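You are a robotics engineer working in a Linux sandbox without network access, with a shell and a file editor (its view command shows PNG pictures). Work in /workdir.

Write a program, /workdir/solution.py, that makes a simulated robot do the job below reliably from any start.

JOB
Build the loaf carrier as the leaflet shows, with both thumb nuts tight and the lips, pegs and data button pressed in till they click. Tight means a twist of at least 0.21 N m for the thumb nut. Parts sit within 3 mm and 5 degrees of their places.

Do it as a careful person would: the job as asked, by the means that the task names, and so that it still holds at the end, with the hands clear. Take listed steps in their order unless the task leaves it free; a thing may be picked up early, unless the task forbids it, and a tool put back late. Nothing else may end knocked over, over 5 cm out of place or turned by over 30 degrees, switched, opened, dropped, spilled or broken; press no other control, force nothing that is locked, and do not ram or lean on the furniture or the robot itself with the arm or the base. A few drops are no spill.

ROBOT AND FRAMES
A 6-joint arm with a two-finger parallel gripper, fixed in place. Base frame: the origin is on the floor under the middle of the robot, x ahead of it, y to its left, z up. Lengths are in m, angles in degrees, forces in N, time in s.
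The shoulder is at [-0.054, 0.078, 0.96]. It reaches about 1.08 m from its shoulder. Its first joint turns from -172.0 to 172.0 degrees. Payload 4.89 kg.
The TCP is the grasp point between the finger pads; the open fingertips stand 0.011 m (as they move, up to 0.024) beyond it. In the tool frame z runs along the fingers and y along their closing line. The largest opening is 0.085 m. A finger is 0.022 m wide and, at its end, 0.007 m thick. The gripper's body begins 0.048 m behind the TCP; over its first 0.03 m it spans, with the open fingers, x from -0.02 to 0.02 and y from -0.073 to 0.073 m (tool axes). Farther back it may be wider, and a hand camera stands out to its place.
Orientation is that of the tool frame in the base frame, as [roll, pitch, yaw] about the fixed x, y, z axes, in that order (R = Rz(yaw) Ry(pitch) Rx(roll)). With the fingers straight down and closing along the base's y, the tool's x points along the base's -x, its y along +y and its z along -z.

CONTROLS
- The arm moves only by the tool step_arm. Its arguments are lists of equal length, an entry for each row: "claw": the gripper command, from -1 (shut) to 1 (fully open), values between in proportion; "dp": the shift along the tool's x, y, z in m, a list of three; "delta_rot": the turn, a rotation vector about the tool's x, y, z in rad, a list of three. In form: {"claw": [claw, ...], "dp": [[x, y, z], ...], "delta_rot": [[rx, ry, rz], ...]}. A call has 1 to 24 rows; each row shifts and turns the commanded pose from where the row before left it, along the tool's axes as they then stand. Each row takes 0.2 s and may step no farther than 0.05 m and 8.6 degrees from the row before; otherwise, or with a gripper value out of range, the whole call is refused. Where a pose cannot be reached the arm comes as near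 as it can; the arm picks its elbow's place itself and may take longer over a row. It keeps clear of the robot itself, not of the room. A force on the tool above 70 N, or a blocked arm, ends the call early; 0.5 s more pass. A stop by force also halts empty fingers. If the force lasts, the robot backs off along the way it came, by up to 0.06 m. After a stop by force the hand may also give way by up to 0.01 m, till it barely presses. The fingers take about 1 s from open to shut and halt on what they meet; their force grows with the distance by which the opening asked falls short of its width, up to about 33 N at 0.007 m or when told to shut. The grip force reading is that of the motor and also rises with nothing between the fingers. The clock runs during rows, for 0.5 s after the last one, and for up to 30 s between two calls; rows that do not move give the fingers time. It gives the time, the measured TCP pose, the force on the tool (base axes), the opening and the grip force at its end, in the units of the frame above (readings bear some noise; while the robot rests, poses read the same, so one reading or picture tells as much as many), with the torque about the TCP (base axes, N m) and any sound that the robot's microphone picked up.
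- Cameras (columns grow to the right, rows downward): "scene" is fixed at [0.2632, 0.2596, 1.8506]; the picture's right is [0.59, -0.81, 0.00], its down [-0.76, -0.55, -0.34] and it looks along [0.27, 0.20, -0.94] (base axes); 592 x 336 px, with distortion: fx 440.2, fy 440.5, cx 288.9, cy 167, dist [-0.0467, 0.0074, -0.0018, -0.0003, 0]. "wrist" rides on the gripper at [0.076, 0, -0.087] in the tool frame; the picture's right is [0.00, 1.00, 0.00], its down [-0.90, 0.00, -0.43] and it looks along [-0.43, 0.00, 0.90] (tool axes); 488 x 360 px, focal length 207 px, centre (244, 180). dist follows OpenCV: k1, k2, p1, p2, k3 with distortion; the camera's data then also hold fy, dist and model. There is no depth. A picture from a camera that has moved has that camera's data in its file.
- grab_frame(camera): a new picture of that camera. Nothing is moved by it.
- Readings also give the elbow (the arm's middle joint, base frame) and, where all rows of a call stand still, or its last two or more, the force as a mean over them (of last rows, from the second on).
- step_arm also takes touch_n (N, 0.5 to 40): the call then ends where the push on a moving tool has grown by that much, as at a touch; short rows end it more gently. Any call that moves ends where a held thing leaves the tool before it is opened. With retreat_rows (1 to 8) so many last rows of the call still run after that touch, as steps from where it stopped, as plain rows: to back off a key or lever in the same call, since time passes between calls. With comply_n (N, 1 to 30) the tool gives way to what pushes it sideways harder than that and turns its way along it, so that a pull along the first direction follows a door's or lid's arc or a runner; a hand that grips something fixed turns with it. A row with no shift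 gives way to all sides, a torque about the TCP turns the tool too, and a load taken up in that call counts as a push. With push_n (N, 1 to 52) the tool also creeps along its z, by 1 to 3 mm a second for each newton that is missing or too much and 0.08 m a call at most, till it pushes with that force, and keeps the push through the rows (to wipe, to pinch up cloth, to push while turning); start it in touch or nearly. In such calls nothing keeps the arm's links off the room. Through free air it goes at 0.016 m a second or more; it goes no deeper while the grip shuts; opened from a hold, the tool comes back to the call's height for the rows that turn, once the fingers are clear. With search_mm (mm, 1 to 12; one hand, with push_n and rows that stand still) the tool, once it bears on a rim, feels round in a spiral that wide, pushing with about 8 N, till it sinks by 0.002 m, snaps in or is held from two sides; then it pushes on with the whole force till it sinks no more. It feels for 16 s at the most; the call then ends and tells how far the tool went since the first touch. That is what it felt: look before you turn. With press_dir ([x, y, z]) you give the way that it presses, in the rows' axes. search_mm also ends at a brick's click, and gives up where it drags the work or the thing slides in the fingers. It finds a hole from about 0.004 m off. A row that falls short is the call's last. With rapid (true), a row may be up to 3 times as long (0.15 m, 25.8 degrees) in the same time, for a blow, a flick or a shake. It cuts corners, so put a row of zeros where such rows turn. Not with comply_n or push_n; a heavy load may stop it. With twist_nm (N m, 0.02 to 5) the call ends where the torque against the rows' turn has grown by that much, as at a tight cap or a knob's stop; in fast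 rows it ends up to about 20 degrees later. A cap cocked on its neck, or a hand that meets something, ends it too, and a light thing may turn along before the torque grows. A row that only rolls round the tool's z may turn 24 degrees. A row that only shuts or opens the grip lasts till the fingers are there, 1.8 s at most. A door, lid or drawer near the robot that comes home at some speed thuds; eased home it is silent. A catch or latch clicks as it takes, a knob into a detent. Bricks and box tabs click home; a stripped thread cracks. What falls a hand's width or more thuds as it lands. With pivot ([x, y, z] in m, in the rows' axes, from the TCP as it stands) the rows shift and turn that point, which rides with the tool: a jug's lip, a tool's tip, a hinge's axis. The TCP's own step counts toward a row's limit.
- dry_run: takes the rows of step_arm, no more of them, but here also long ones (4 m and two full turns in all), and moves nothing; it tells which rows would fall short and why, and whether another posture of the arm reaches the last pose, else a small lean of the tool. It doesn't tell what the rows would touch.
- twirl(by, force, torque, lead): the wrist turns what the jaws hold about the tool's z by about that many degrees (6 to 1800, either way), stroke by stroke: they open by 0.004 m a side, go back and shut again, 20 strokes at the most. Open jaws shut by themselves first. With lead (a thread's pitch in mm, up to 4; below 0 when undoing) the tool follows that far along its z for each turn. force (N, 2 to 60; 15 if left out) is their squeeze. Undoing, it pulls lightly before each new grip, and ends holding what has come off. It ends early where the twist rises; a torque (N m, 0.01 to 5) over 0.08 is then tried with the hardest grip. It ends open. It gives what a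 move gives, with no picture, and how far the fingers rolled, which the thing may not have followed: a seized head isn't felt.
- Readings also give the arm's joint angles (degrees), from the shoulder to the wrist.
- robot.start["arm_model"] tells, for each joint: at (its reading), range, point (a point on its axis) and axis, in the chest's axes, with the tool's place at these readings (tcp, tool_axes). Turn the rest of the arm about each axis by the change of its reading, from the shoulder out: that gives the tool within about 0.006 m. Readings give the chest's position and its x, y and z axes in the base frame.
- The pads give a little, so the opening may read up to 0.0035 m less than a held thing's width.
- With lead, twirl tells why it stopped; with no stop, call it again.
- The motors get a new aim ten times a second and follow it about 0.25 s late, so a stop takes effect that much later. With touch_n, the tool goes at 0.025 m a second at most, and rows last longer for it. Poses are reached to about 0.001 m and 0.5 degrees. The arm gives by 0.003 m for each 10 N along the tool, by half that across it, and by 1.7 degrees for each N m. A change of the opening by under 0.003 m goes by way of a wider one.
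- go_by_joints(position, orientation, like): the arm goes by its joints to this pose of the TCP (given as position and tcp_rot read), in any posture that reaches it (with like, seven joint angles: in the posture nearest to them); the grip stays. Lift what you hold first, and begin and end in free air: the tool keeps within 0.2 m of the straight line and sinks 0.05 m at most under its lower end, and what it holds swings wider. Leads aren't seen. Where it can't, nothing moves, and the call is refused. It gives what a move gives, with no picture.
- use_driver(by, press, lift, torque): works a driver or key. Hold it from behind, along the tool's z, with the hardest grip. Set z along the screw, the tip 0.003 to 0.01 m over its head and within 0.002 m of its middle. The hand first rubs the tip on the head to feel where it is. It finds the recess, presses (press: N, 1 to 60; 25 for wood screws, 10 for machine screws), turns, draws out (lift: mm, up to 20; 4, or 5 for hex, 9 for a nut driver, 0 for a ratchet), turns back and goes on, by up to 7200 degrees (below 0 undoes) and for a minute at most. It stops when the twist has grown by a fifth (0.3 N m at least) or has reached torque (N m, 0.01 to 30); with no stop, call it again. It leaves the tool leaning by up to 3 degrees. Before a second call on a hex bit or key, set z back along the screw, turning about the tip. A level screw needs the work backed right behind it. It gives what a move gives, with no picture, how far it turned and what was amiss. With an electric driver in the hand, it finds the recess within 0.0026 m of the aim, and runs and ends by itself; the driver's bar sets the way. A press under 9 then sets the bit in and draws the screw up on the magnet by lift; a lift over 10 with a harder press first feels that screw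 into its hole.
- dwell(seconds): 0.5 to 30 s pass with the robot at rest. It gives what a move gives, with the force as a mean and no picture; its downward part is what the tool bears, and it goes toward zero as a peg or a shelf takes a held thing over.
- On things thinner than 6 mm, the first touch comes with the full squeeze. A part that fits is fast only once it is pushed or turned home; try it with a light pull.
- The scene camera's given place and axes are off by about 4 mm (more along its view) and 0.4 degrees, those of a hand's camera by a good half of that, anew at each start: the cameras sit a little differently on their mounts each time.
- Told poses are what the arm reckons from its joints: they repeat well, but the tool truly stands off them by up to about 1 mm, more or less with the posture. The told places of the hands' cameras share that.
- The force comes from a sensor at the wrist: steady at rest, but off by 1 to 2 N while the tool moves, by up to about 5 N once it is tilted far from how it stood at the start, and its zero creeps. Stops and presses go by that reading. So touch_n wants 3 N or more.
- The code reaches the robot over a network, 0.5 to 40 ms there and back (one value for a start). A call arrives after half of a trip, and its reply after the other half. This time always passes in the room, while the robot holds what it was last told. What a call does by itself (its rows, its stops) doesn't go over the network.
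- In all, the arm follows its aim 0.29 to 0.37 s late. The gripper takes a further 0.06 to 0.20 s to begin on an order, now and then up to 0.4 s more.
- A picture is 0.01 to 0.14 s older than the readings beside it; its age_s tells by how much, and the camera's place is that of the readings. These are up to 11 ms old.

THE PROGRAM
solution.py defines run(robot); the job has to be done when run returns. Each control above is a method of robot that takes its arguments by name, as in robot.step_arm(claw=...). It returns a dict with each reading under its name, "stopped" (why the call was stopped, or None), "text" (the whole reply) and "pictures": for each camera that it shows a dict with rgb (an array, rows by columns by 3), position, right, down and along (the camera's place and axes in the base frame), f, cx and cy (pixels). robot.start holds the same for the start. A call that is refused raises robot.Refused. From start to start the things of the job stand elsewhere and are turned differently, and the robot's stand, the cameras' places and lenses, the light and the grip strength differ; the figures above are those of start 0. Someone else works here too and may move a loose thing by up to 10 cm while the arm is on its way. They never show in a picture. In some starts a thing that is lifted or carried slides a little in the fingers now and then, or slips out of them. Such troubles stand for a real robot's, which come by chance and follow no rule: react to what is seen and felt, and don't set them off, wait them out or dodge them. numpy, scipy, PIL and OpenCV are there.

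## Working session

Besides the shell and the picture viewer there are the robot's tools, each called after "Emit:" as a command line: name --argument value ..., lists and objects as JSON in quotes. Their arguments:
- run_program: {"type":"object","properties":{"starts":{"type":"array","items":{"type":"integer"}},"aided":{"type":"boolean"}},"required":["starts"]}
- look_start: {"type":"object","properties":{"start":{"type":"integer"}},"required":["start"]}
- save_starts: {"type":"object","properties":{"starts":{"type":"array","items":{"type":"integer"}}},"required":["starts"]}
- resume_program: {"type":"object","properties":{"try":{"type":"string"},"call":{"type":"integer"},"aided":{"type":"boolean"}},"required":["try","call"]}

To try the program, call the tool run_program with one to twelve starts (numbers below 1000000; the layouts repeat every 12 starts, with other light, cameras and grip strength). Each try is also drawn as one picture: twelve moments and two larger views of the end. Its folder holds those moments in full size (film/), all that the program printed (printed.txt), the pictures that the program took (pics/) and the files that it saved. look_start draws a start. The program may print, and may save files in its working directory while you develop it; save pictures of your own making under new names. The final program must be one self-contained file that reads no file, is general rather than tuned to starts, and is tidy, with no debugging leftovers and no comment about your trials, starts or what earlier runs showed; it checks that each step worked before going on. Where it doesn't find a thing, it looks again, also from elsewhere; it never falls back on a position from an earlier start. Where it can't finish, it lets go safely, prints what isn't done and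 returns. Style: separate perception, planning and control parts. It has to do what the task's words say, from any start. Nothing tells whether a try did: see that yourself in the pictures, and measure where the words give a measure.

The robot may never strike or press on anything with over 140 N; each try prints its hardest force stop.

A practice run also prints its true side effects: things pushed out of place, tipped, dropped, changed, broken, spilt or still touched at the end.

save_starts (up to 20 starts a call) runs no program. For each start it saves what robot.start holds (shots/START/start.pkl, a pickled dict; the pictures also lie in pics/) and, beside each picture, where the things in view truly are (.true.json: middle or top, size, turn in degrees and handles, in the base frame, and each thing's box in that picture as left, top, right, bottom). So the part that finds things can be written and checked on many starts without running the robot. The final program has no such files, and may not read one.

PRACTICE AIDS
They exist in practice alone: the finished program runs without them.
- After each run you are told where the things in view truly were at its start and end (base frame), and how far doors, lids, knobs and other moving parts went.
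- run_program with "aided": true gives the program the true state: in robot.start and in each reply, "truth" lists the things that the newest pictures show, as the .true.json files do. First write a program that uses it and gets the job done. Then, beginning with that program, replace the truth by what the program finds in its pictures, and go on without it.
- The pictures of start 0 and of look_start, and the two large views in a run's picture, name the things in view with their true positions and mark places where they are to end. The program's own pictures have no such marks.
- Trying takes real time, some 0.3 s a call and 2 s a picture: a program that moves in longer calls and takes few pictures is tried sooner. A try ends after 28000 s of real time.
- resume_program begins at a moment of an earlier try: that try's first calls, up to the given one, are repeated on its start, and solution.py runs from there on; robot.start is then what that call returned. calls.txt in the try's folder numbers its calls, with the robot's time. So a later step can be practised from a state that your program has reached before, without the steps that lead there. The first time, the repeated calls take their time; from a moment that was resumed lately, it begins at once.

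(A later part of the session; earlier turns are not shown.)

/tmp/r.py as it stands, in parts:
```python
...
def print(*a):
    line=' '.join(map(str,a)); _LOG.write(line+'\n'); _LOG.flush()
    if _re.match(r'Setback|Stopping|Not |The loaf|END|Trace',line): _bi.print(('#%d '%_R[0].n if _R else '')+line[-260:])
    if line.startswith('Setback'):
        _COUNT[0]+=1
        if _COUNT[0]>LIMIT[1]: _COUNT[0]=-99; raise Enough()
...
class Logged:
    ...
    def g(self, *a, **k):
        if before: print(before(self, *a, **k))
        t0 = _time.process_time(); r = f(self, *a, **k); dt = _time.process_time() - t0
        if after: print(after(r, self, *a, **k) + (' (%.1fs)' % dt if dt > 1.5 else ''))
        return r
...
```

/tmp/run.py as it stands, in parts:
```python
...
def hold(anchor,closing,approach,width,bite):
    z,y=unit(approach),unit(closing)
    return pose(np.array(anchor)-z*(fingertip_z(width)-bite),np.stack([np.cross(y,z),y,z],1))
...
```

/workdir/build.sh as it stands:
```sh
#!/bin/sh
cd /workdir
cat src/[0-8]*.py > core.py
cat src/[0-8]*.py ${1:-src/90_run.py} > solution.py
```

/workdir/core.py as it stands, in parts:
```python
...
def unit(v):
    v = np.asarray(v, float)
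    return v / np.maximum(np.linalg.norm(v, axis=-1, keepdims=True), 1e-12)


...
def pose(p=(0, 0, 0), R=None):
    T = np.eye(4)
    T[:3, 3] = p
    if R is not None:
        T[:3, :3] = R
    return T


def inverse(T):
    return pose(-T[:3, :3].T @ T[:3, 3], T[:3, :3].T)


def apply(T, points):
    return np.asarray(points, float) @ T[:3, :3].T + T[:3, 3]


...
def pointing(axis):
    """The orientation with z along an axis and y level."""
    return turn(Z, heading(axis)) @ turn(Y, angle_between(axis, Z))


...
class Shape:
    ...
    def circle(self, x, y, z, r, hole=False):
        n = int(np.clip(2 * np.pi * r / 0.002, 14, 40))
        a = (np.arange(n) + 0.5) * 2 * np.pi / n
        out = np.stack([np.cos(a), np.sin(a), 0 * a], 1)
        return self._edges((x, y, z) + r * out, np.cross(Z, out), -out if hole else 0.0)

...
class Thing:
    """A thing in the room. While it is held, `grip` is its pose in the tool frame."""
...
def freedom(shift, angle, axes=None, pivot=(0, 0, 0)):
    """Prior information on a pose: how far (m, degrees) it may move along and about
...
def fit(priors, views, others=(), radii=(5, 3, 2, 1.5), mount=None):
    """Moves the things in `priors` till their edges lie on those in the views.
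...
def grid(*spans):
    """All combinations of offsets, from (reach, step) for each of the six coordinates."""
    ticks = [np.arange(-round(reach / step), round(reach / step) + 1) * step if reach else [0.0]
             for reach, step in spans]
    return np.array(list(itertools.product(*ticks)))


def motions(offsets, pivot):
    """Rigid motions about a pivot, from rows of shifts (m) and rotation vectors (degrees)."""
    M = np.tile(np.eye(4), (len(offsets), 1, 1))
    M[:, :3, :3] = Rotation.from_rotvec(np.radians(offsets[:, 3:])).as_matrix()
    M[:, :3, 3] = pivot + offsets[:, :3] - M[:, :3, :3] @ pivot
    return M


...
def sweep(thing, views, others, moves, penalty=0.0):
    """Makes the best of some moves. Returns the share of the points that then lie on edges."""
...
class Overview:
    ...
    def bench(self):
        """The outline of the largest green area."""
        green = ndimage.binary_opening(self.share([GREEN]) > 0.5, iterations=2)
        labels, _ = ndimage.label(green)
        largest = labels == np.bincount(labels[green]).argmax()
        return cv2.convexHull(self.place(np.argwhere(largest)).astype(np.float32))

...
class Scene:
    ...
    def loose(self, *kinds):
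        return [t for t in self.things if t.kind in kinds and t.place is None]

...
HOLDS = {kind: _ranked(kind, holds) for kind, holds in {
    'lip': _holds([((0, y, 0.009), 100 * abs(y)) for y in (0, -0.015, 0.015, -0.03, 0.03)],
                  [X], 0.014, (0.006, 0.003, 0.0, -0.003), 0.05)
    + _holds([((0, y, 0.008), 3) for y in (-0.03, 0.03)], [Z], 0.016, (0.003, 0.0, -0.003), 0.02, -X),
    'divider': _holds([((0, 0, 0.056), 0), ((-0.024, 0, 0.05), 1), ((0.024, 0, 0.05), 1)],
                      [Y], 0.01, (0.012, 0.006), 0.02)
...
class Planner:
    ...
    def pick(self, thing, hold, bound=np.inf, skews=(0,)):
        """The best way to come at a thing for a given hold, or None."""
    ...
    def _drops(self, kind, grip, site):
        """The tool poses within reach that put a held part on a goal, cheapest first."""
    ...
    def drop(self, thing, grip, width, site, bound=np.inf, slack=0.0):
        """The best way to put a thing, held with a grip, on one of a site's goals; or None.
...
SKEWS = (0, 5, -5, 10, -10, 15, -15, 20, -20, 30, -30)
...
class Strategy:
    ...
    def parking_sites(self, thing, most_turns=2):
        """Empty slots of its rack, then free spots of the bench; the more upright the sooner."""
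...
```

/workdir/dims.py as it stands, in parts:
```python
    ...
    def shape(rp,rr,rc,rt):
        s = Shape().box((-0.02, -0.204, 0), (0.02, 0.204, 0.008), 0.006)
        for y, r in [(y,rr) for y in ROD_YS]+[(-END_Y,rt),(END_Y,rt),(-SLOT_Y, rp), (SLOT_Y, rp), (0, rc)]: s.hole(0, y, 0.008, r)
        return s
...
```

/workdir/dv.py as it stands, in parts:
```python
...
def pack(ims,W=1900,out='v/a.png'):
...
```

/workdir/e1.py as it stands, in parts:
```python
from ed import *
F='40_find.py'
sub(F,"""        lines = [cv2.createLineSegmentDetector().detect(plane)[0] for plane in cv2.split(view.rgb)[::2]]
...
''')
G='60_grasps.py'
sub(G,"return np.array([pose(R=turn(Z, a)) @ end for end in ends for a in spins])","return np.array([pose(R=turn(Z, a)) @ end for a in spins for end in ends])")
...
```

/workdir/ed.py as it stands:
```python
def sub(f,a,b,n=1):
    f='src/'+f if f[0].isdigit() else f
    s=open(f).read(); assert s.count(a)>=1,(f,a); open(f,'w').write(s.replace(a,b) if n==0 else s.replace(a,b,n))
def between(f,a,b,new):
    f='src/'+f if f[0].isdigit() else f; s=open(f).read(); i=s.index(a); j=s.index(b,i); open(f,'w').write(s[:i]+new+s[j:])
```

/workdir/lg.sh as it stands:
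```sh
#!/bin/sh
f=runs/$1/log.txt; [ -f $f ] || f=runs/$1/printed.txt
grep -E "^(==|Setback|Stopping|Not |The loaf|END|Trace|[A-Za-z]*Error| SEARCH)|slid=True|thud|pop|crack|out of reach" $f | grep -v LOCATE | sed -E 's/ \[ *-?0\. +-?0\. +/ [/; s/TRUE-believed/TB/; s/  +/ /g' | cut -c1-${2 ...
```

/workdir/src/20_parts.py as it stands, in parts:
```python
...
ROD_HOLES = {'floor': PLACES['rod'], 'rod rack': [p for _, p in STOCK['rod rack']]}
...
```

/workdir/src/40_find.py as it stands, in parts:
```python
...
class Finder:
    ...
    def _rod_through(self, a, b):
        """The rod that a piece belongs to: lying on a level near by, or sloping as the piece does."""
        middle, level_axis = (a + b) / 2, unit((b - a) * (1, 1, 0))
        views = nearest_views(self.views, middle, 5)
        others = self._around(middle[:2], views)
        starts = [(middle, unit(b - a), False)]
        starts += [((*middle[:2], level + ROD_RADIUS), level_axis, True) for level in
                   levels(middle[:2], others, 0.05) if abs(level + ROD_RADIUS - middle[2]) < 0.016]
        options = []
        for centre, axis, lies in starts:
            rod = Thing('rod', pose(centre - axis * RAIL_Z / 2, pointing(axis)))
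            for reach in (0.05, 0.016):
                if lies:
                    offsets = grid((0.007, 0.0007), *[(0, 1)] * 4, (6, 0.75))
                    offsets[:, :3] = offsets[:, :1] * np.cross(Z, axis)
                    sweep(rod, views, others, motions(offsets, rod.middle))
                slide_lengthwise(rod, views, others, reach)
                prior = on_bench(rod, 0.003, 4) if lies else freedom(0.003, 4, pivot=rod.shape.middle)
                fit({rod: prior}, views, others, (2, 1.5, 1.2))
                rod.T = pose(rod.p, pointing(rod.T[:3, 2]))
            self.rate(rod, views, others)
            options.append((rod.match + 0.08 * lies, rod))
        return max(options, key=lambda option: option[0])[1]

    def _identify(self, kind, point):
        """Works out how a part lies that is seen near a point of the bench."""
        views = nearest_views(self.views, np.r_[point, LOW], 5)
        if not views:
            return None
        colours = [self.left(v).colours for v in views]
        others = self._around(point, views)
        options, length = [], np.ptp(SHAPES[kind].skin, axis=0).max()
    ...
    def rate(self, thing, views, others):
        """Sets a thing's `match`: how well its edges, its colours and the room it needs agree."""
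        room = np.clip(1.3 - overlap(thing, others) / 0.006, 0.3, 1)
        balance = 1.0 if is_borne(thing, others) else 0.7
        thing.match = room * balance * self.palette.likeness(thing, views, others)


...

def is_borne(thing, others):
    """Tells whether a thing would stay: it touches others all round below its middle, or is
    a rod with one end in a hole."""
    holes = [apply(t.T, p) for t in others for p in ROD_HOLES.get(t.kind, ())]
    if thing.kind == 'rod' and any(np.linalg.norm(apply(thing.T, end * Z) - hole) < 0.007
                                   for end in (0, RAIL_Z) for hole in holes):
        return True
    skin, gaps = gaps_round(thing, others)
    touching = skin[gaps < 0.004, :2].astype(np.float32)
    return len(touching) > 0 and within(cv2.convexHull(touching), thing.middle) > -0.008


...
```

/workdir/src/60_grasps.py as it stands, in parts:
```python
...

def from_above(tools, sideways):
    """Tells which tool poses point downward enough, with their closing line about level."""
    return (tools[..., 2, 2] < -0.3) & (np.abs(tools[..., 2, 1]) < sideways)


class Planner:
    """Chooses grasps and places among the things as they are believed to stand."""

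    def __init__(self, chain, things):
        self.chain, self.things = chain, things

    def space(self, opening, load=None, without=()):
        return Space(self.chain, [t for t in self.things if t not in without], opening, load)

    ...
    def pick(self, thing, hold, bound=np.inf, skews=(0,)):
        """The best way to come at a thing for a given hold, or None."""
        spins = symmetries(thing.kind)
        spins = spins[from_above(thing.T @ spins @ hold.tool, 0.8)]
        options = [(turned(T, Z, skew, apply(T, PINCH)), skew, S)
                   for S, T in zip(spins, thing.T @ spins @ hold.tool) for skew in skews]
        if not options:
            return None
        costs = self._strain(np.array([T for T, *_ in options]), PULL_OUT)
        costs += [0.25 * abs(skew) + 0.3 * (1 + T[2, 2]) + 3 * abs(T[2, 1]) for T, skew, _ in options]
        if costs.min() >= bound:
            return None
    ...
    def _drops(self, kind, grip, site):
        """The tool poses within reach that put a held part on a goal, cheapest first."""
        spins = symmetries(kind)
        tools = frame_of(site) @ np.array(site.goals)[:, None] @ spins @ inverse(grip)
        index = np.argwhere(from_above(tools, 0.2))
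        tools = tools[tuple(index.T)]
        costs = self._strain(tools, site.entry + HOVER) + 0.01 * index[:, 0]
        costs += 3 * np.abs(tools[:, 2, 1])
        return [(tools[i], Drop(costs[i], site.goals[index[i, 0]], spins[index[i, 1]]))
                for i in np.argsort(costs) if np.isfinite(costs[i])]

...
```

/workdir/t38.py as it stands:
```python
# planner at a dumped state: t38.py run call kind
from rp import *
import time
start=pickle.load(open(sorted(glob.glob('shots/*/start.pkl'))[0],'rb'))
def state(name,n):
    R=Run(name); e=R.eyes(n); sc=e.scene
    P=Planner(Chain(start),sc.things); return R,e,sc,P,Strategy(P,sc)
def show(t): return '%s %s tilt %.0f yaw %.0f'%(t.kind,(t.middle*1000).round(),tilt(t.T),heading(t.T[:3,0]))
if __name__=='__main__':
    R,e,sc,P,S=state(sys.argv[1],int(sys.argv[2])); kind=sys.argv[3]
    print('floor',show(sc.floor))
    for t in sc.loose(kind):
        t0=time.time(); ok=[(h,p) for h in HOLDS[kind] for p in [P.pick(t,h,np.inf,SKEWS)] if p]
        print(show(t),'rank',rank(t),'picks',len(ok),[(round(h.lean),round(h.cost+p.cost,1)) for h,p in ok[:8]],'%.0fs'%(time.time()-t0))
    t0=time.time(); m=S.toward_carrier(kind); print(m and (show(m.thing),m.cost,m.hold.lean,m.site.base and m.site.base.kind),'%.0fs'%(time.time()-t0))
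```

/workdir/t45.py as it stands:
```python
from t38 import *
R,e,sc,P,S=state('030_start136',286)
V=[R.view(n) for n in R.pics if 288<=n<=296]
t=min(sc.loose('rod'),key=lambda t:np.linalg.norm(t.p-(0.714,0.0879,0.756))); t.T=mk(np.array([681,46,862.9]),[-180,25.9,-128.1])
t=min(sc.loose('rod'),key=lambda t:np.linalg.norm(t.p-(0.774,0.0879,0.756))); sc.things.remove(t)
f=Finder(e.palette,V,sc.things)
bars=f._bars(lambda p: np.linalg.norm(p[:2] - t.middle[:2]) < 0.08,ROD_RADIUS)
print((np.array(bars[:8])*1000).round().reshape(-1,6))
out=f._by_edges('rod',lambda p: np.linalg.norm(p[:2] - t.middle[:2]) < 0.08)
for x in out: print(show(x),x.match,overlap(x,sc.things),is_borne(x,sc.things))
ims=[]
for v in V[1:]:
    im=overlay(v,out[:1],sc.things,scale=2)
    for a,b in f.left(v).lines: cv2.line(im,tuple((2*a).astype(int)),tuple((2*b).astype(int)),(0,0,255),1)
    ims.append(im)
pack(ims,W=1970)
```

View /workdir/v/a.png

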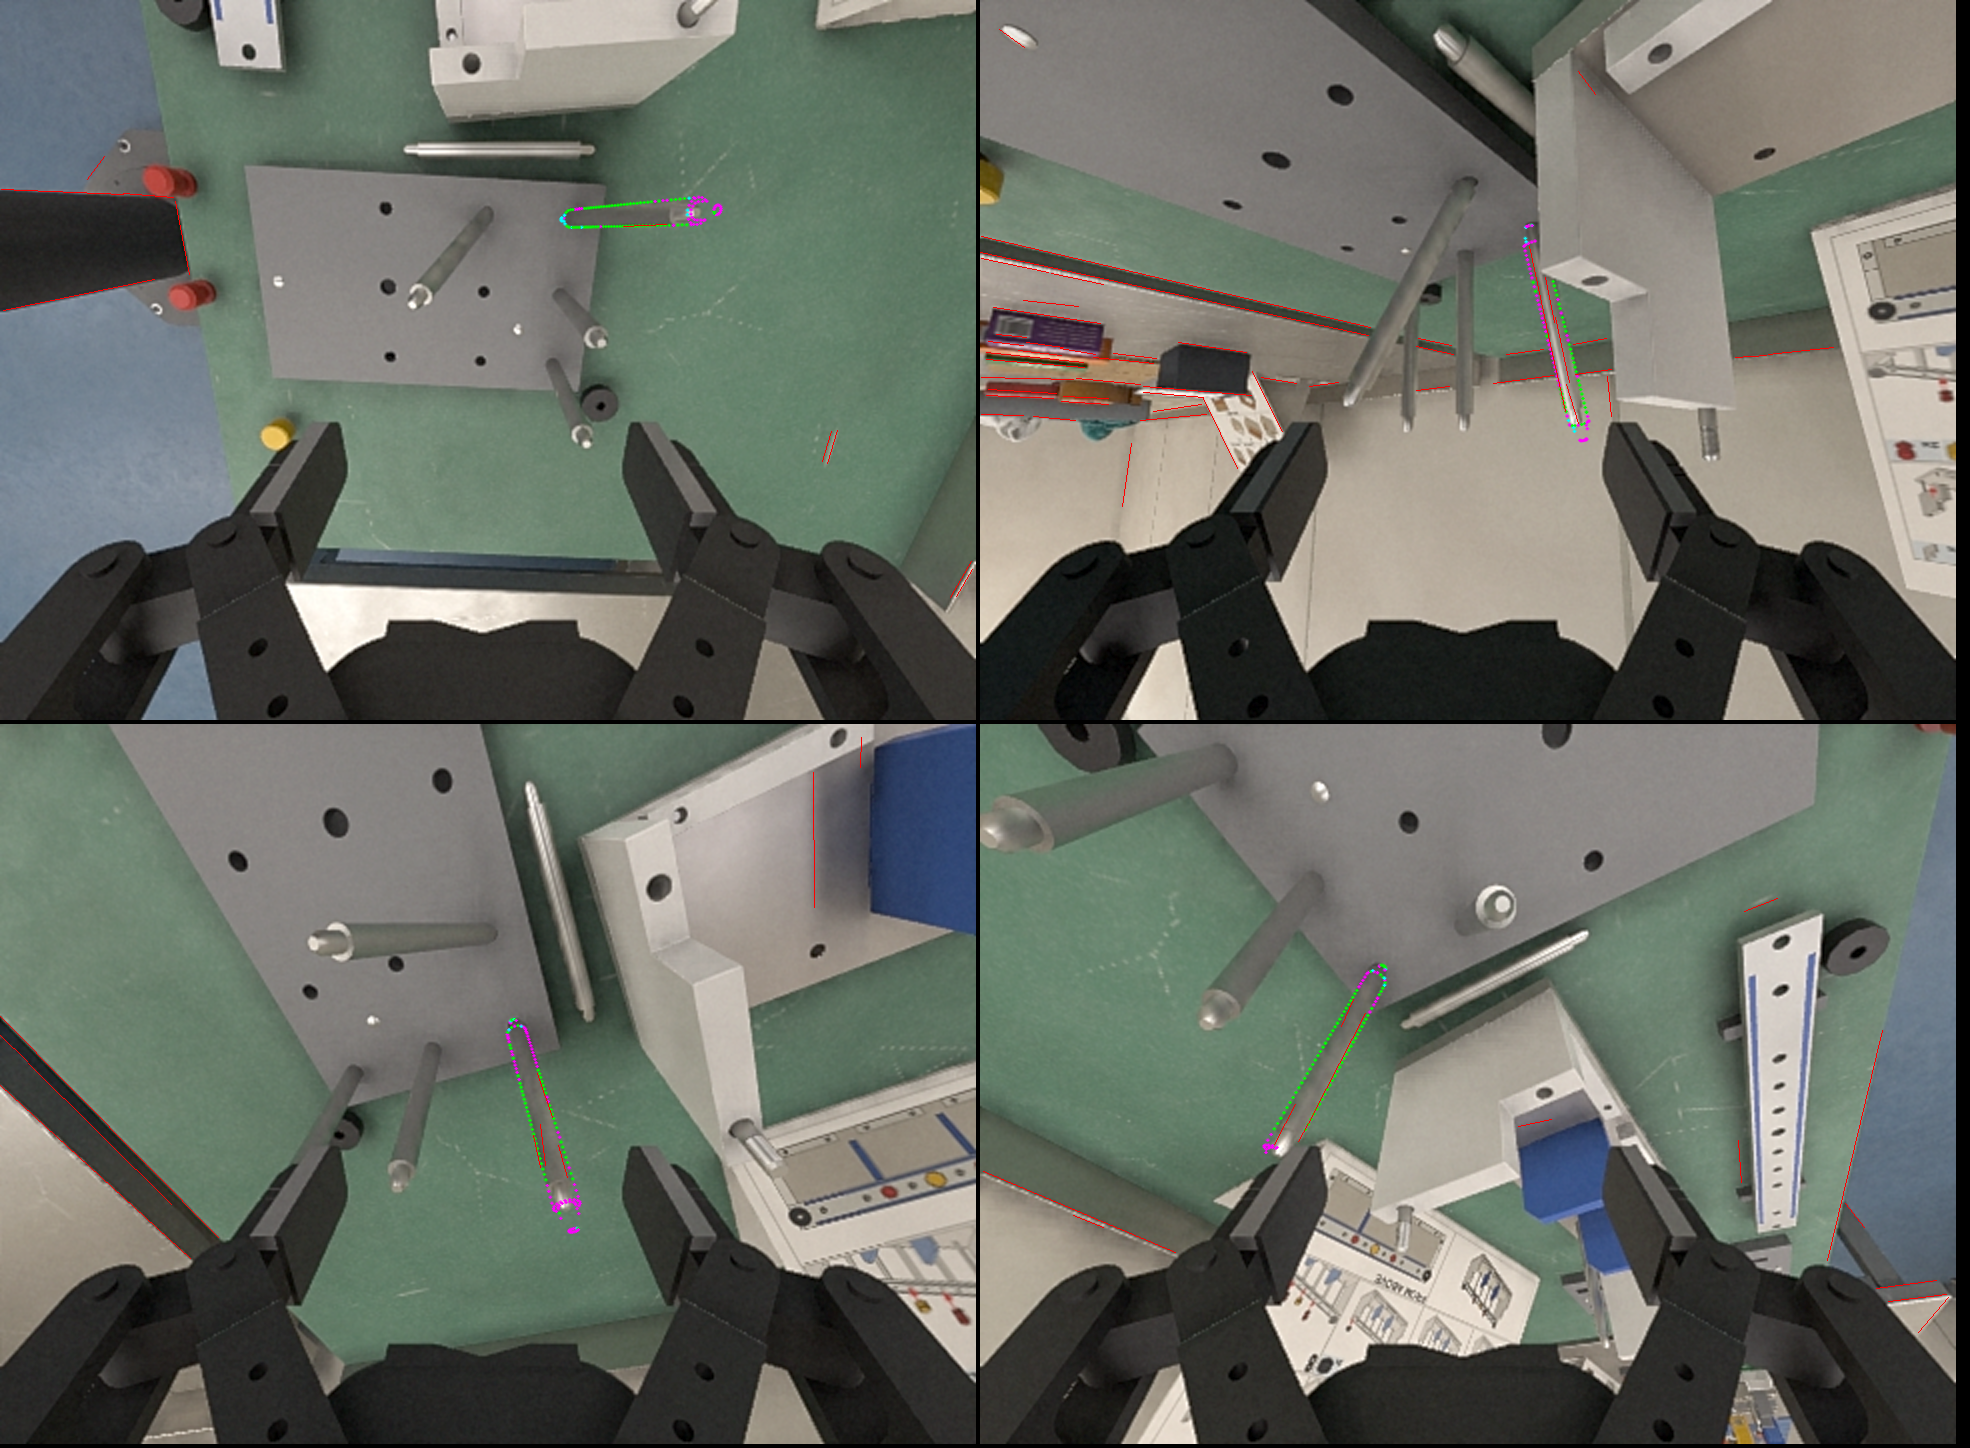

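```bash
cd /workdir; python - <<'EOF'
from ed import *
sub('40_find.py','''        """The rod that a piece belongs to: lying on a level near by, or sloping as the piece does."""''',
'''        """The rod that a piece belongs to: lying on a level near by, sloping as the piece does,
        or leaning in a hole."""''')
sub('40_find.py','''            options.append((rod.match + 0.08 * lies, rod))
''','''            options.append((rod.match + 0.08 * lies, rod))
        for hole in rod_holes(others):
            axis = unit(middle - hole)
            if axis[2] > 0.8 and abs(axis @ unit(b - a)) > 0.97 and np.linalg.norm(middle - hole) < RAIL_Z:
                rod = Thing('rod', pose(hole, pointing(axis)))
                sweep(rod, views, others, motions(grid(*[(0, 1)] * 3, (5, 0.5), (5, 0.5), (0, 1)), hole))
                fit({rod: freedom(0.001, 3)}, views, others, (2, 1.5, 1.2))
                self.rate(rod, views, others)
                options.append((rod.match + 0.08, rod))
''')
sub('40_find.py','''    holes = [apply(t.T, p) for t in others for p in ROD_HOLES.get(t.kind, ())]
    if thing.kind == 'rod' and any(np.linalg.norm(apply(thing.T, end * Z) - hole) < 0.007
                                   for end in (0, RAIL_Z) for hole in holes):''','''    if thing.kind == 'rod' and any(np.linalg.norm(apply(thing.T, end * Z) - hole) < 0.007
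                                   for end in (0, RAIL_Z) for hole in rod_holes(others)):''')
sub('40_find.py','''def is_borne(''','''def rod_holes(things):
    return [apply(t.T, p) for t in things for p in ROD_HOLES.get(t.kind, ())]


def is_borne(''')
EOF
./build.sh devrun.py; python t45.py; python t33.py rod 030_start132 030_start134 030_start135 030_start136 030_start140 030_start141 2>&1 | cut -c1-220
```

```text
[[806.  93. 857. 793.  90. 827.]
 [798.  91. 830. 780.  89. 812.]
 [783.  90. 818. 776.  88. 791.]
 [799.  90. 764. 799.  88. 794.]]
rod [790.  90. 811.] tilt 16 yaw 8 0.5449320146134956 0.0 True
rod [804.  92. 837.] tilt 139 yaw 4 0.2250498545819553 0.0 False
rod [801.  90. 779.] tilt 5 yaw -81 0.07448167365058149 0.01476566750530095 True
32 523 rod 3.7s [558. 131. 762.] t90 m0.56 | [608.  78. 814.] t7 m0.39    WAS rod [503.9 147.2 762. ] [18. 90. 0.] m0.58 (3.5s)
32 594 rod 5.1s [506. 326. 746.] t90 m0.66 | [579. 545. 778.] t90 m0.54    WAS rod [497.4 268.5 746. ] [-81.7 90. 0. ] m0.66 (5.7s)
34 331 rod 4.3s [660. 273. 763.] t90 m0.64    WAS rod [610.2 242.7 762.7] [-31.2 90. 0. ] m0.64 (5.4s)
34 363 rod 4.2s [670. 280. 763.] t90 m0.65    WAS rod [719.5 310.3 762.8] [148. 90. 0.] m0.65 (6.4s)
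34 429 rod 3.0s [865. 263. 795.] t29 m0.54    WAS rod [691.5 456.3 756.9] [ 0. -0. 1.3] m0.71
35 282 rod 3.5s     WAS  (4.3s)
35 382 rod 3.7s [824.  57. 746.] t90 m0.51 | [862. 815. 837.] t116 m0.50 | [865. -86. 857.] t78 m0.44 | [713.  47. 812.] t20 m0.41    WAS rod [864. 763.3 862.6] [180. 63.8 -88.2] m0.50 | peg [849.8 107. 749.6] [-2.3 9
36 232 rod 2.9s [698.  66. 808.] t26 m0.42    WAS  (3.3s)
36 391 rod 4.2s [792.  91. 812.] t17 m0.54 | [733.  99. 762.] t90 m0.50    WAS rod [742.5 156.4 762. ] [99. 90. 0.] m0.51 (5.6s)
40 250 rod 3.3s [549. 180. 762.] t90 m0.57    WAS rod [491.4 175.4 761.9] [-4.4 90. 0. ] m0.57 | nut [ 664.7 -156.2 748. ] [ 0. 
40 292 rod 1.9s [623. 101. 762.] t90 m0.61    WAS rod [676.7 79.5 761.9] [-158.6 90. 0. ] m0.61 (5.5s)
41 278 rod 1.6s     WAS rod [ 700.6 -113.7 746. ] [102.8 90. 0. ] m0.56 (2.0s)
41 303 rod 4.2s [582. -12. 769.] t99 m0.64 | [790. 623. 809.] t90 m0.40    WAS rod [532.1 16.8 778.7] [-180. 80.7 149.7] m0.64 (4.8s)
41 336 rod 4.6s [584.  -1. 762.] t90 m0.55    WAS rod [621.1 -44.9 762.2] [-130.2 90. 0. ] m0.55 (5.2s)
```

```bash
cd /workdir; ./lg.sh 030_start133 190 | sed -n 8,50p; python t38.py 030_start133 260 "end plate"
```

```text
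== t176 #91 CARRY lip [882.7 587.6 738.9] [6.] m0.87 -> bench cost 9.1 lean 35 open 46
 hand slid=True lip(hand) [ 6.6 0. 34.4] [-142.8 -0. 90. ] m0.79 TB [-0.3 -0.2 1. ] yaw 180.0 tilt 2
== t205 #108 CARRY lip [ 803.4 -151.4 740. ] [89.9] m0.89 -> floor cost 0.2 lean 0 open 30
== t228 #124 PULL [-71. -27. -0.]
== t255 #138 PULL [-23. -8. -0.]
== t279 #152 CARRY divider [589.9 679.4 755.8] [-0.3] m0.75 -> floor cost 0.1 lean 0 open 26
== t303 #167 CARRY divider [589.5 759.5 756. ] [0.3] m0.77 -> floor cost 0.6 lean 15 open 26
== t336 #185 CARRY end plate [759.4 679.4 743.9] [0.1] m0.00 -> floor cost 0.7 lean 35 open 32
== DROPPED end plate [ 752. 488. 1056.] 8 10
Setback: a part has slipped in the fingers.
== t354 #195 REVIEW [ 752. 487. 1056.]
== t413 #217 CARRY end plate [759.5 759. 743.9] [0.2] m0.00 -> plate rack cost 4.6 lean 55 open 32
== t441 #234 CARRY end plate [607.7 719.1 755.9] [-0.3] m0.63 -> floor cost 0.3 lean 7 open 32
== t476 #252 RAKE end plate [750.3 522.9 764.3] [96.3 4.1 68.7] m0.86 by [-24. 10. 0.] force 0
Setback: the end plate could not be taken where it lay.
== t491 #257 REVIEW [804. 501. 758.]
== t515 #271 RAKE end plate [733.2 532.8 767.1] [97.2 4.9 68. ] m0.87 by [-16. 21. 0.] force 0
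Setback: the end plate could not be taken where it lay.
== t542 #276 REVIEW [786. 511. 760.]
== t570 #290 RAKE end plate [729.7 534.6 767.1] [97.2 4.9 70.3] m0.86 by [-17. 20. 0.] force 0
Setback: the end plate could not be taken where it lay.
== t584 #295 REVIEW [784. 515. 760.]
== t608 #309 RAKE end plate [728.7 534.5 767.1] [97.3 4.9 71. ] m0.86 by [ 10. -11. 0.] force 12
Setback: the end plate could not be taken where it lay.
== t621 #314 REVIEW [783. 515. 760.]
== t649 #328 RAKE end plate [737.2 527.9 766. ] [97.3 4. 71.9] m0.86 by [-17. 19. 0.] force 0
Setback: the end plate could not be taken where it lay.
== t675 #333 REVIEW [792. 510. 759.]
== t700 #347 RAKE end plate [725.6 525.9 768.9] [99. 3.4 80. ] m0.86 by [-24. 20. 0.] force 0
Setback: the end plate could not be taken where it lay.
== t730 #353 REVIEW [782. 515. 760.]
== t754 #367 RAKE end plate [722.1 529.9 769.5] [99.5 2.9 84.5] m0.87 by [15. -2. 0.] force 12
Setback: the end plate could not be taken where it lay.
== t782 #372 REVIEW [779. 524. 760.]
== t812 #387 RAKE end plate [734.9 530. 766.7] [98.5 2.3 85.2] m0.86 by [-21. 15. 0.] force 0
Setback: the end plate could not be taken where it lay.
== t841 #392 REVIEW [792. 525. 758.]
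== t868 #406 RAKE end plate [733.2 531.3 766.7] [98.5 2.3 88.4] m0.87 by [ 40. -75. 0.] force 12
Setback: the end plate could not be taken where it lay.
== t887 #412 REVIEW [791. 529. 758.]
== t912 #426 RAKE end plate [762.3 489.4 747. ] [ 90. 0. 101.4] m0.94 by [11. 10. 0.] force 12
Setback: the end plate could not be taken where it lay.
== t934 #431 REVIEW [819. 501. 747.]
floor floor [715. 383. 819.] tilt 0 yaw 11
end plate [804. 501. 758.] tilt 96 yaw 69 rank 2.5 picks 18 [(90, np.float64(6.1)), (90, np.float64(6.0)), (90, np.float64(6.9)), (90, np.float64(6.7)), (90, np.float64(7.0)), (90, np.float64(6.9)), (90, np.float64(7.7)), (90, np.float64(7.5))] 1s
None 7s
```

```bash
cd /workdir; cat > t46.py <<'EOF'
from t38 import *
R,e,sc,P,S=state(sys.argv[1],int(sys.argv[2])); kind=sys.argv[3]
t=sc.loose(kind)[0]; print(show(t),t.T[:3,:3].round(2))
ok=[(h,p) for h in HOLDS[kind] for p in [P.pick(t,h,np.inf,SKEWS)] if p]
for h,p in ok[:18]: print(round(h.lean),round(h.width*1000),'z',h.tool[:3,2].round(2),'y',h.tool[:3,1].round(2),'world z',p.tool[:3,2].round(2),'y',p.tool[:3,1].round(2),P.pick(t,h) is not None)
for site in S.parking_sites(t,3):
    print(site.base and site.base.kind,len(site.goals),[(g[:3,3]*1000).round() for g in site.goals[:2]],site.goals[0][2,:3].round(),[(len(P._drops(kind,inverse(h.tool),site)),P.drop(t,inverse(h.tool),h.width,site) is not None) for h,p in ok[:10]])
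EOF
python t46.py 030_start133 260 "end plate"
```

```text
end plate [804. 501. 758.] tilt 96 yaw 69 [[ 0.36  0.13  0.92]
 [ 0.93  0.03 -0.37]
 [-0.07  0.99 -0.11]]
90 76 z [ 0. -1.  0.] y [0. 0. 1.] world z [-0.13 -0.03 -0.99] y [ 0.92 -0.37 -0.11] True
90 76 z [ 0. -1.  0.] y [-0. -0. -1.] world z [-0.13 -0.03 -0.99] y [-0.92  0.37  0.11] True
90 76 z [ 0.12 -0.99  0.  ] y [0. 0. 1.] world z [-0.08  0.09 -0.99] y [ 0.92 -0.37 -0.11] True
90 76 z [ 0.12 -0.99  0.  ] y [-0. -0. -1.] world z [-0.08  0.09 -0.99] y [-0.92  0.37  0.11] True
90 76 z [ 0. -1.  0.] y [0. 0. 1.] world z [-0.13 -0.03 -0.99] y [ 0.92 -0.37 -0.11] True
90 76 z [ 0. -1.  0.] y [-0. -0. -1.] world z [-0.13 -0.03 -0.99] y [-0.92  0.37  0.11] True
90 76 z [ 0.12 -0.99  0.  ] y [0. 0. 1.] world z [-0.08  0.09 -0.99] y [ 0.92 -0.37 -0.11] True
90 76 z [ 0.12 -0.99  0.  ] y [-0. -0. -1.] world z [-0.08  0.09 -0.99] y [-0.92  0.37  0.11] True
90 76 z [ 0. -1.  0.] y [0. 0. 1.] world z [-0.13 -0.03 -0.99] y [ 0.92 -0.37 -0.11] True
90 76 z [ 0. -1.  0.] y [-0. -0. -1.] world z [-0.13 -0.03 -0.99] y [-0.92  0.37  0.11] True
90 76 z [ 0.12 -0.99  0.  ] y [0. 0. 1.] world z [-0.08  0.09 -0.99] y [ 0.92 -0.37 -0.11] True
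90 76 z [ 0.12 -0.99  0.  ] y [-0. -0. -1.] world z [-0.08  0.09 -0.99] y [-0.92  0.37  0.11] True
90 76 z [-0. -1.  0.] y [0. 0. 1.] world z [-0.13 -0.03 -0.99] y [ 0.92 -0.37 -0.11] True
90 76 z [ 0. -1.  0.] y [-0. -0. -1.] world z [-0.13 -0.03 -0.99] y [-0.92  0.37  0.11] True
90 76 z [-0. -1.  0.] y [0. 0. 1.] world z [-0.13 -0.03 -0.99] y [ 0.92 -0.37 -0.11] True
90 76 z [ 0. -1.  0.] y [-0. -0. -1.] world z [-0.13 -0.03 -0.99] y [-0.92  0.37  0.11] True
90 76 z [-0. -1.  0.] y [0. 0. 1.] world z [-0.13 -0.03 -0.99] y [ 0.92 -0.37 -0.11] True
90 76 z [ 0. -1.  0.] y [-0. -0. -1.] world z [-0.13 -0.03 -0.99] y [-0.92  0.37  0.11] True
plate rack 3 [array([ 74., -40., -12.]), array([ 74.,  40., -12.])] [0. 0. 1.] [(0, False), (0, False), (0, False), (0, False), (0, False), (0, False), (0, False), (0, False), (0, False), (0, False)]
None 26 [array([ 886., -152.,  740.]), array([ 886., -152.,  740.])] [0. 0. 1.] [(0, False), (0, False), (0, False), (0, False), (0, False), (0, False), (0, False), (0, False), (0, False), (0, False)]
None 8 [array([ 886., -210.,  806.]), array([ 927., -193.,  806.])] [-1.  0.  0.] [(0, False), (0, False), (0, False), (0, False), (0, False), (0, False), (0, False), (0, False), (0, False), (0, False)]
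```

```bash
cd /workdir; sed -n 1,92p src/50_reach.py
```

```text
# ======================================================================
# Planning, part 1: what the arm can reach and where it can pass
# ======================================================================

class Chain:
    """Closed-form kinematics of the arm, in the elbow-up posture that it starts in."""

    ELBOW_FOLD = 150.0      # folded further, or with the wrist nearer the column than ...
    COLUMN_ROOM = 0.13      # ... this, the arm meets itself

    def __init__(self, start):
        model = start['arm_model']
        real = [i for i, axis in enumerate(model['axis']) if any(axis)]
        points, axes = np.array(model['point'])[real], unit(np.array(model['axis'])[real])
        across = lambda d: np.linalg.norm(d - (d @ axes[1]) * axes[1])
        self.base = points[0] + start['chest position']
        self.upper, self.fore = across(points[2] - points[1]), across(points[3] - points[2])
        self.offset = (points[4] - points[0]) @ axes[1]
        self.wrist = (points[4] - points[5]) @ axes[4]
        self.hand = (model['tcp'] - points[4]) @ axes[5]
        limits = np.array(model['range'])[real] + (4.0, -4.0)
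        limits[2, 1], limits[4] = self.ELBOW_FOLD, (20.0, 160.0)
        self.limits = np.radians(limits)

    @staticmethod
    def _plane(q1):
        """The unit vectors along and across the arm's plane."""
        c, s = np.cos(q1), np.sin(q1)
        return np.stack([c, s, 0 * c], -1), np.stack([-s, c, 0 * c], -1)

    def joints(self, poses):
        """Joint angles for tool poses, and the reach to spare (negative: not reachable)."""
        poses = np.reshape(poses, (-1, 4, 4))
        dot = lambda a, b: (a * b).sum(axis=1)
        x, z = poses[:, :3, 0], poses[:, :3, 2]
        centre = poses[:, :3, 3] - self.hand * z - self.base
        radius = np.maximum(np.hypot(centre[:, 0], centre[:, 1]), self.offset)
        q1 = np.arctan2(centre[:, 1], centre[:, 0]) - np.arcsin(self.offset / radius)
        u, v = self._plane(q1)
        n = unit(np.cross(z, v))
        out, up = dot(centre - self.wrist * n, u), (centre - self.wrist * n)[:, 2]
        far = np.hypot(out, up)
        q3 = np.arccos(np.clip((far ** 2 - self.upper ** 2 - self.fore ** 2)
                               / (2 * self.upper * self.fore), -1, 1))
        q2 = np.arctan2(out, up) - np.arctan2(self.fore * np.sin(q3),
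                                              self.upper + self.fore * np.cos(q3))
        q4 = wrap(q2 + q3 - np.arctan2(dot(n, u), n[:, 2]), 2 * np.pi) + np.pi / 2
        q5 = np.arccos(np.clip(dot(z, v), -1, 1))
        q6 = np.arctan2(-dot(x, np.cross(z, n)), -dot(x, n))
        q = np.stack([q1, q2, q3, q4, q5, q6], 1)
        inside = (q > self.limits[:, 0]) & (q < self.limits[:, 1])
        inside[:, 2] = q3 < self.limits[2, 1]
        fine = inside.all(axis=1) & (out > self.COLUMN_ROOM)
        return q, np.where(fine, self.upper + self.fore - far, -1.0)

    def spare(self, poses):
        return self.joints(poses)[1]

    def _links(self, q):
        u, v = self._plane(q[:, 0])
        way = lambda a: np.sin(a)[:, None] * u + np.cos(a)[:, None] * Z
        pitch = q[:, 1] + q[:, 2] - q[:, 3] + np.pi / 2
        elbow = self.base + self.upper * way(q[:, 1])
        end = elbow + self.fore * way(q[:, 1] + q[:, 2])
        z = np.sin(q[:, 4:5]) * way(pitch + np.pi / 2) + np.cos(q[:, 4:5]) * v
        return elbow, end, v, way(pitch), z

    def poses(self, q):
        _, end, v, n, z = self._links(q)
        x = -np.cos(q[:, 5:]) * n - np.sin(q[:, 5:]) * np.cross(z, n)
        T = np.tile(np.eye(4), (len(q), 1, 1))
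        T[:, :3, :3] = np.stack([x, np.cross(z, x), z], 2)
        T[:, :3, 3] = end + self.offset * v + self.wrist * n + self.hand * z
        return T

    BALL = 0.052

    def balls(self, q):
        """Centres of balls that cover the forearm and the wrist."""
        elbow, end, v, n, z = self._links(q)
        centre = end + self.offset * v + self.wrist * n
        chain = [elbow + s * (end - elbow) for s in np.linspace(0.3, 1, 7)]
        chain += [end + s * v for s in (-0.02, 0.05, 0.1, 0.15)]
        chain += [centre + s * n for s in (-0.125, -0.05, 0.02)]
        chain += [centre + s * z for s in (-0.025, 0.03, 0.07)]
        return np.stack(chain, 1)


class Cloud:
    """Points on a moving body, in bundles so that the far ones are dismissed at once."""

    def __init__(self, points, cell=0.025):
```

```bash
cd /workdir; python - <<'EOF'
from ed import *
between('60_grasps.py','def from_above(','class Planner','''def from_above(tools, sideways, downward):
    """Tells which tool poses point downward enough, with their closing line about level."""
    return (tools[..., 2, 2] < -downward) & (np.abs(tools[..., 2, 1]) < sideways)


''')
sub('60_grasps.py','from_above(thing.T @ spins @ hold.tool, 0.8)','from_above(thing.T @ spins @ hold.tool, 0.8, 0.3)')
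sub('60_grasps.py','from_above(tools, 0.2)','from_above(tools, 0.2, -0.05 if kind == \'end plate\' else 0.3)')
sub('60_grasps.py','''        costs += 3 * np.abs(tools[:, 2, 1])
''','''        costs += 3 * np.abs(tools[:, 2, 1]) + 10 * np.maximum(tools[:, 2, 2] + 0.3, 0)
''')
EOF
./build.sh devrun.py; python t46.py 030_start133 260 "end plate" | tail -3;  python t38.py 030_start133 260 "end plate"
```

```text
plate rack 3 [array([ 74., -40., -12.]), array([ 74.,  40., -12.])] [0. 0. 1.] [(0, False), (0, False), (0, False), (0, False), (0, False), (0, False), (0, False), (0, False), (0, False), (0, False)]
None 26 [array([ 886., -152.,  740.]), array([ 886., -152.,  740.])] [0. 0. 1.] [(0, False), (0, False), (0, False), (0, False), (0, False), (0, False), (0, False), (0, False), (0, False), (0, False)]
None 8 [array([ 886., -210.,  806.]), array([ 927., -193.,  806.])] [-1.  0.  0.] [(2, False), (0, False), (2, False), (0, False), (2, False), (0, False), (2, False), (0, False), (2, False), (0, False)]
floor floor [715. 383. 819.] tilt 0 yaw 11
end plate [804. 501. 758.] tilt 96 yaw 69 rank 2.5 picks 18 [(90, np.float64(6.1)), (90, np.float64(6.0)), (90, np.float64(6.9)), (90, np.float64(6.7)), (90, np.float64(7.0)), (90, np.float64(6.9)), (90, np.float64(7.7)), (90, np.float64(7.5))] 1s
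None 7s
```

```bash
cd /workdir; cp src_bak8/60_grasps.py /tmp/old60.py; python - <<'EOF'
from ed import *
between('60_grasps.py','def from_above(','class Planner','''def from_above(tools, sideways):
    """Tells which tool poses point downward enough, with their closing line about level."""
    return (tools[..., 2, 2] < -0.3) & (np.abs(tools[..., 2, 1]) < sideways)


''')
sub('60_grasps.py','from_above(thing.T @ spins @ hold.tool, 0.8, 0.3)','from_above(thing.T @ spins @ hold.tool, 0.8)')
sub('60_grasps.py','from_above(tools, 0.2, -0.05 if kind == \'end plate\' else 0.3)','from_above(tools, 0.2)')
sub('60_grasps.py',' + 10 * np.maximum(tools[:, 2, 2] + 0.3, 0)','')
EOF
diff /tmp/old60.py src/60_grasps.py; cat > t47.py <<'EOF'
from t38 import *
ims=[]
for name,n in [('030_start133',260),('030_start135',150),('030_start136',170),('030_start137',160),('023_start18',190),('030_start132',500)]:
    R,e,sc,P,S=state(name,n); t=(sc.loose('end plate') or sc.loose('rail'))[0]
    im=np.zeros((700,450,3),np.uint8); px=lambda p:(int((p[0]-0.3)*500),int((1.1-p[1])*500))
    cv2.polylines(im,[np.array([px(p) for p in sc.bench[:,0]])],True,(0,120,0),1)
    for x in sc.things:
        for p in apply(x.T,x.shape.skin)[::3]: cv2.circle(im,px(p),1,(0,0,255) if x is t else (200,200,200),-1)
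    for r in (0.78,0.84,0.95): cv2.circle(im,px(P.chain.base),int(r*500),(90,90,0),1)
    cv2.putText(im,name,(5,15),0,0.5,(0,255,255),1); ims.append(im)
pack(ims,W=1400)
EOF
./build.sh devrun.py; python t47.py
```

```text
175c175
<         spins = spins[from_above(thing.T @ spins @ hold.tool, 0.65)]
---
>         spins = spins[from_above(thing.T @ spins @ hold.tool, 0.8)]
```

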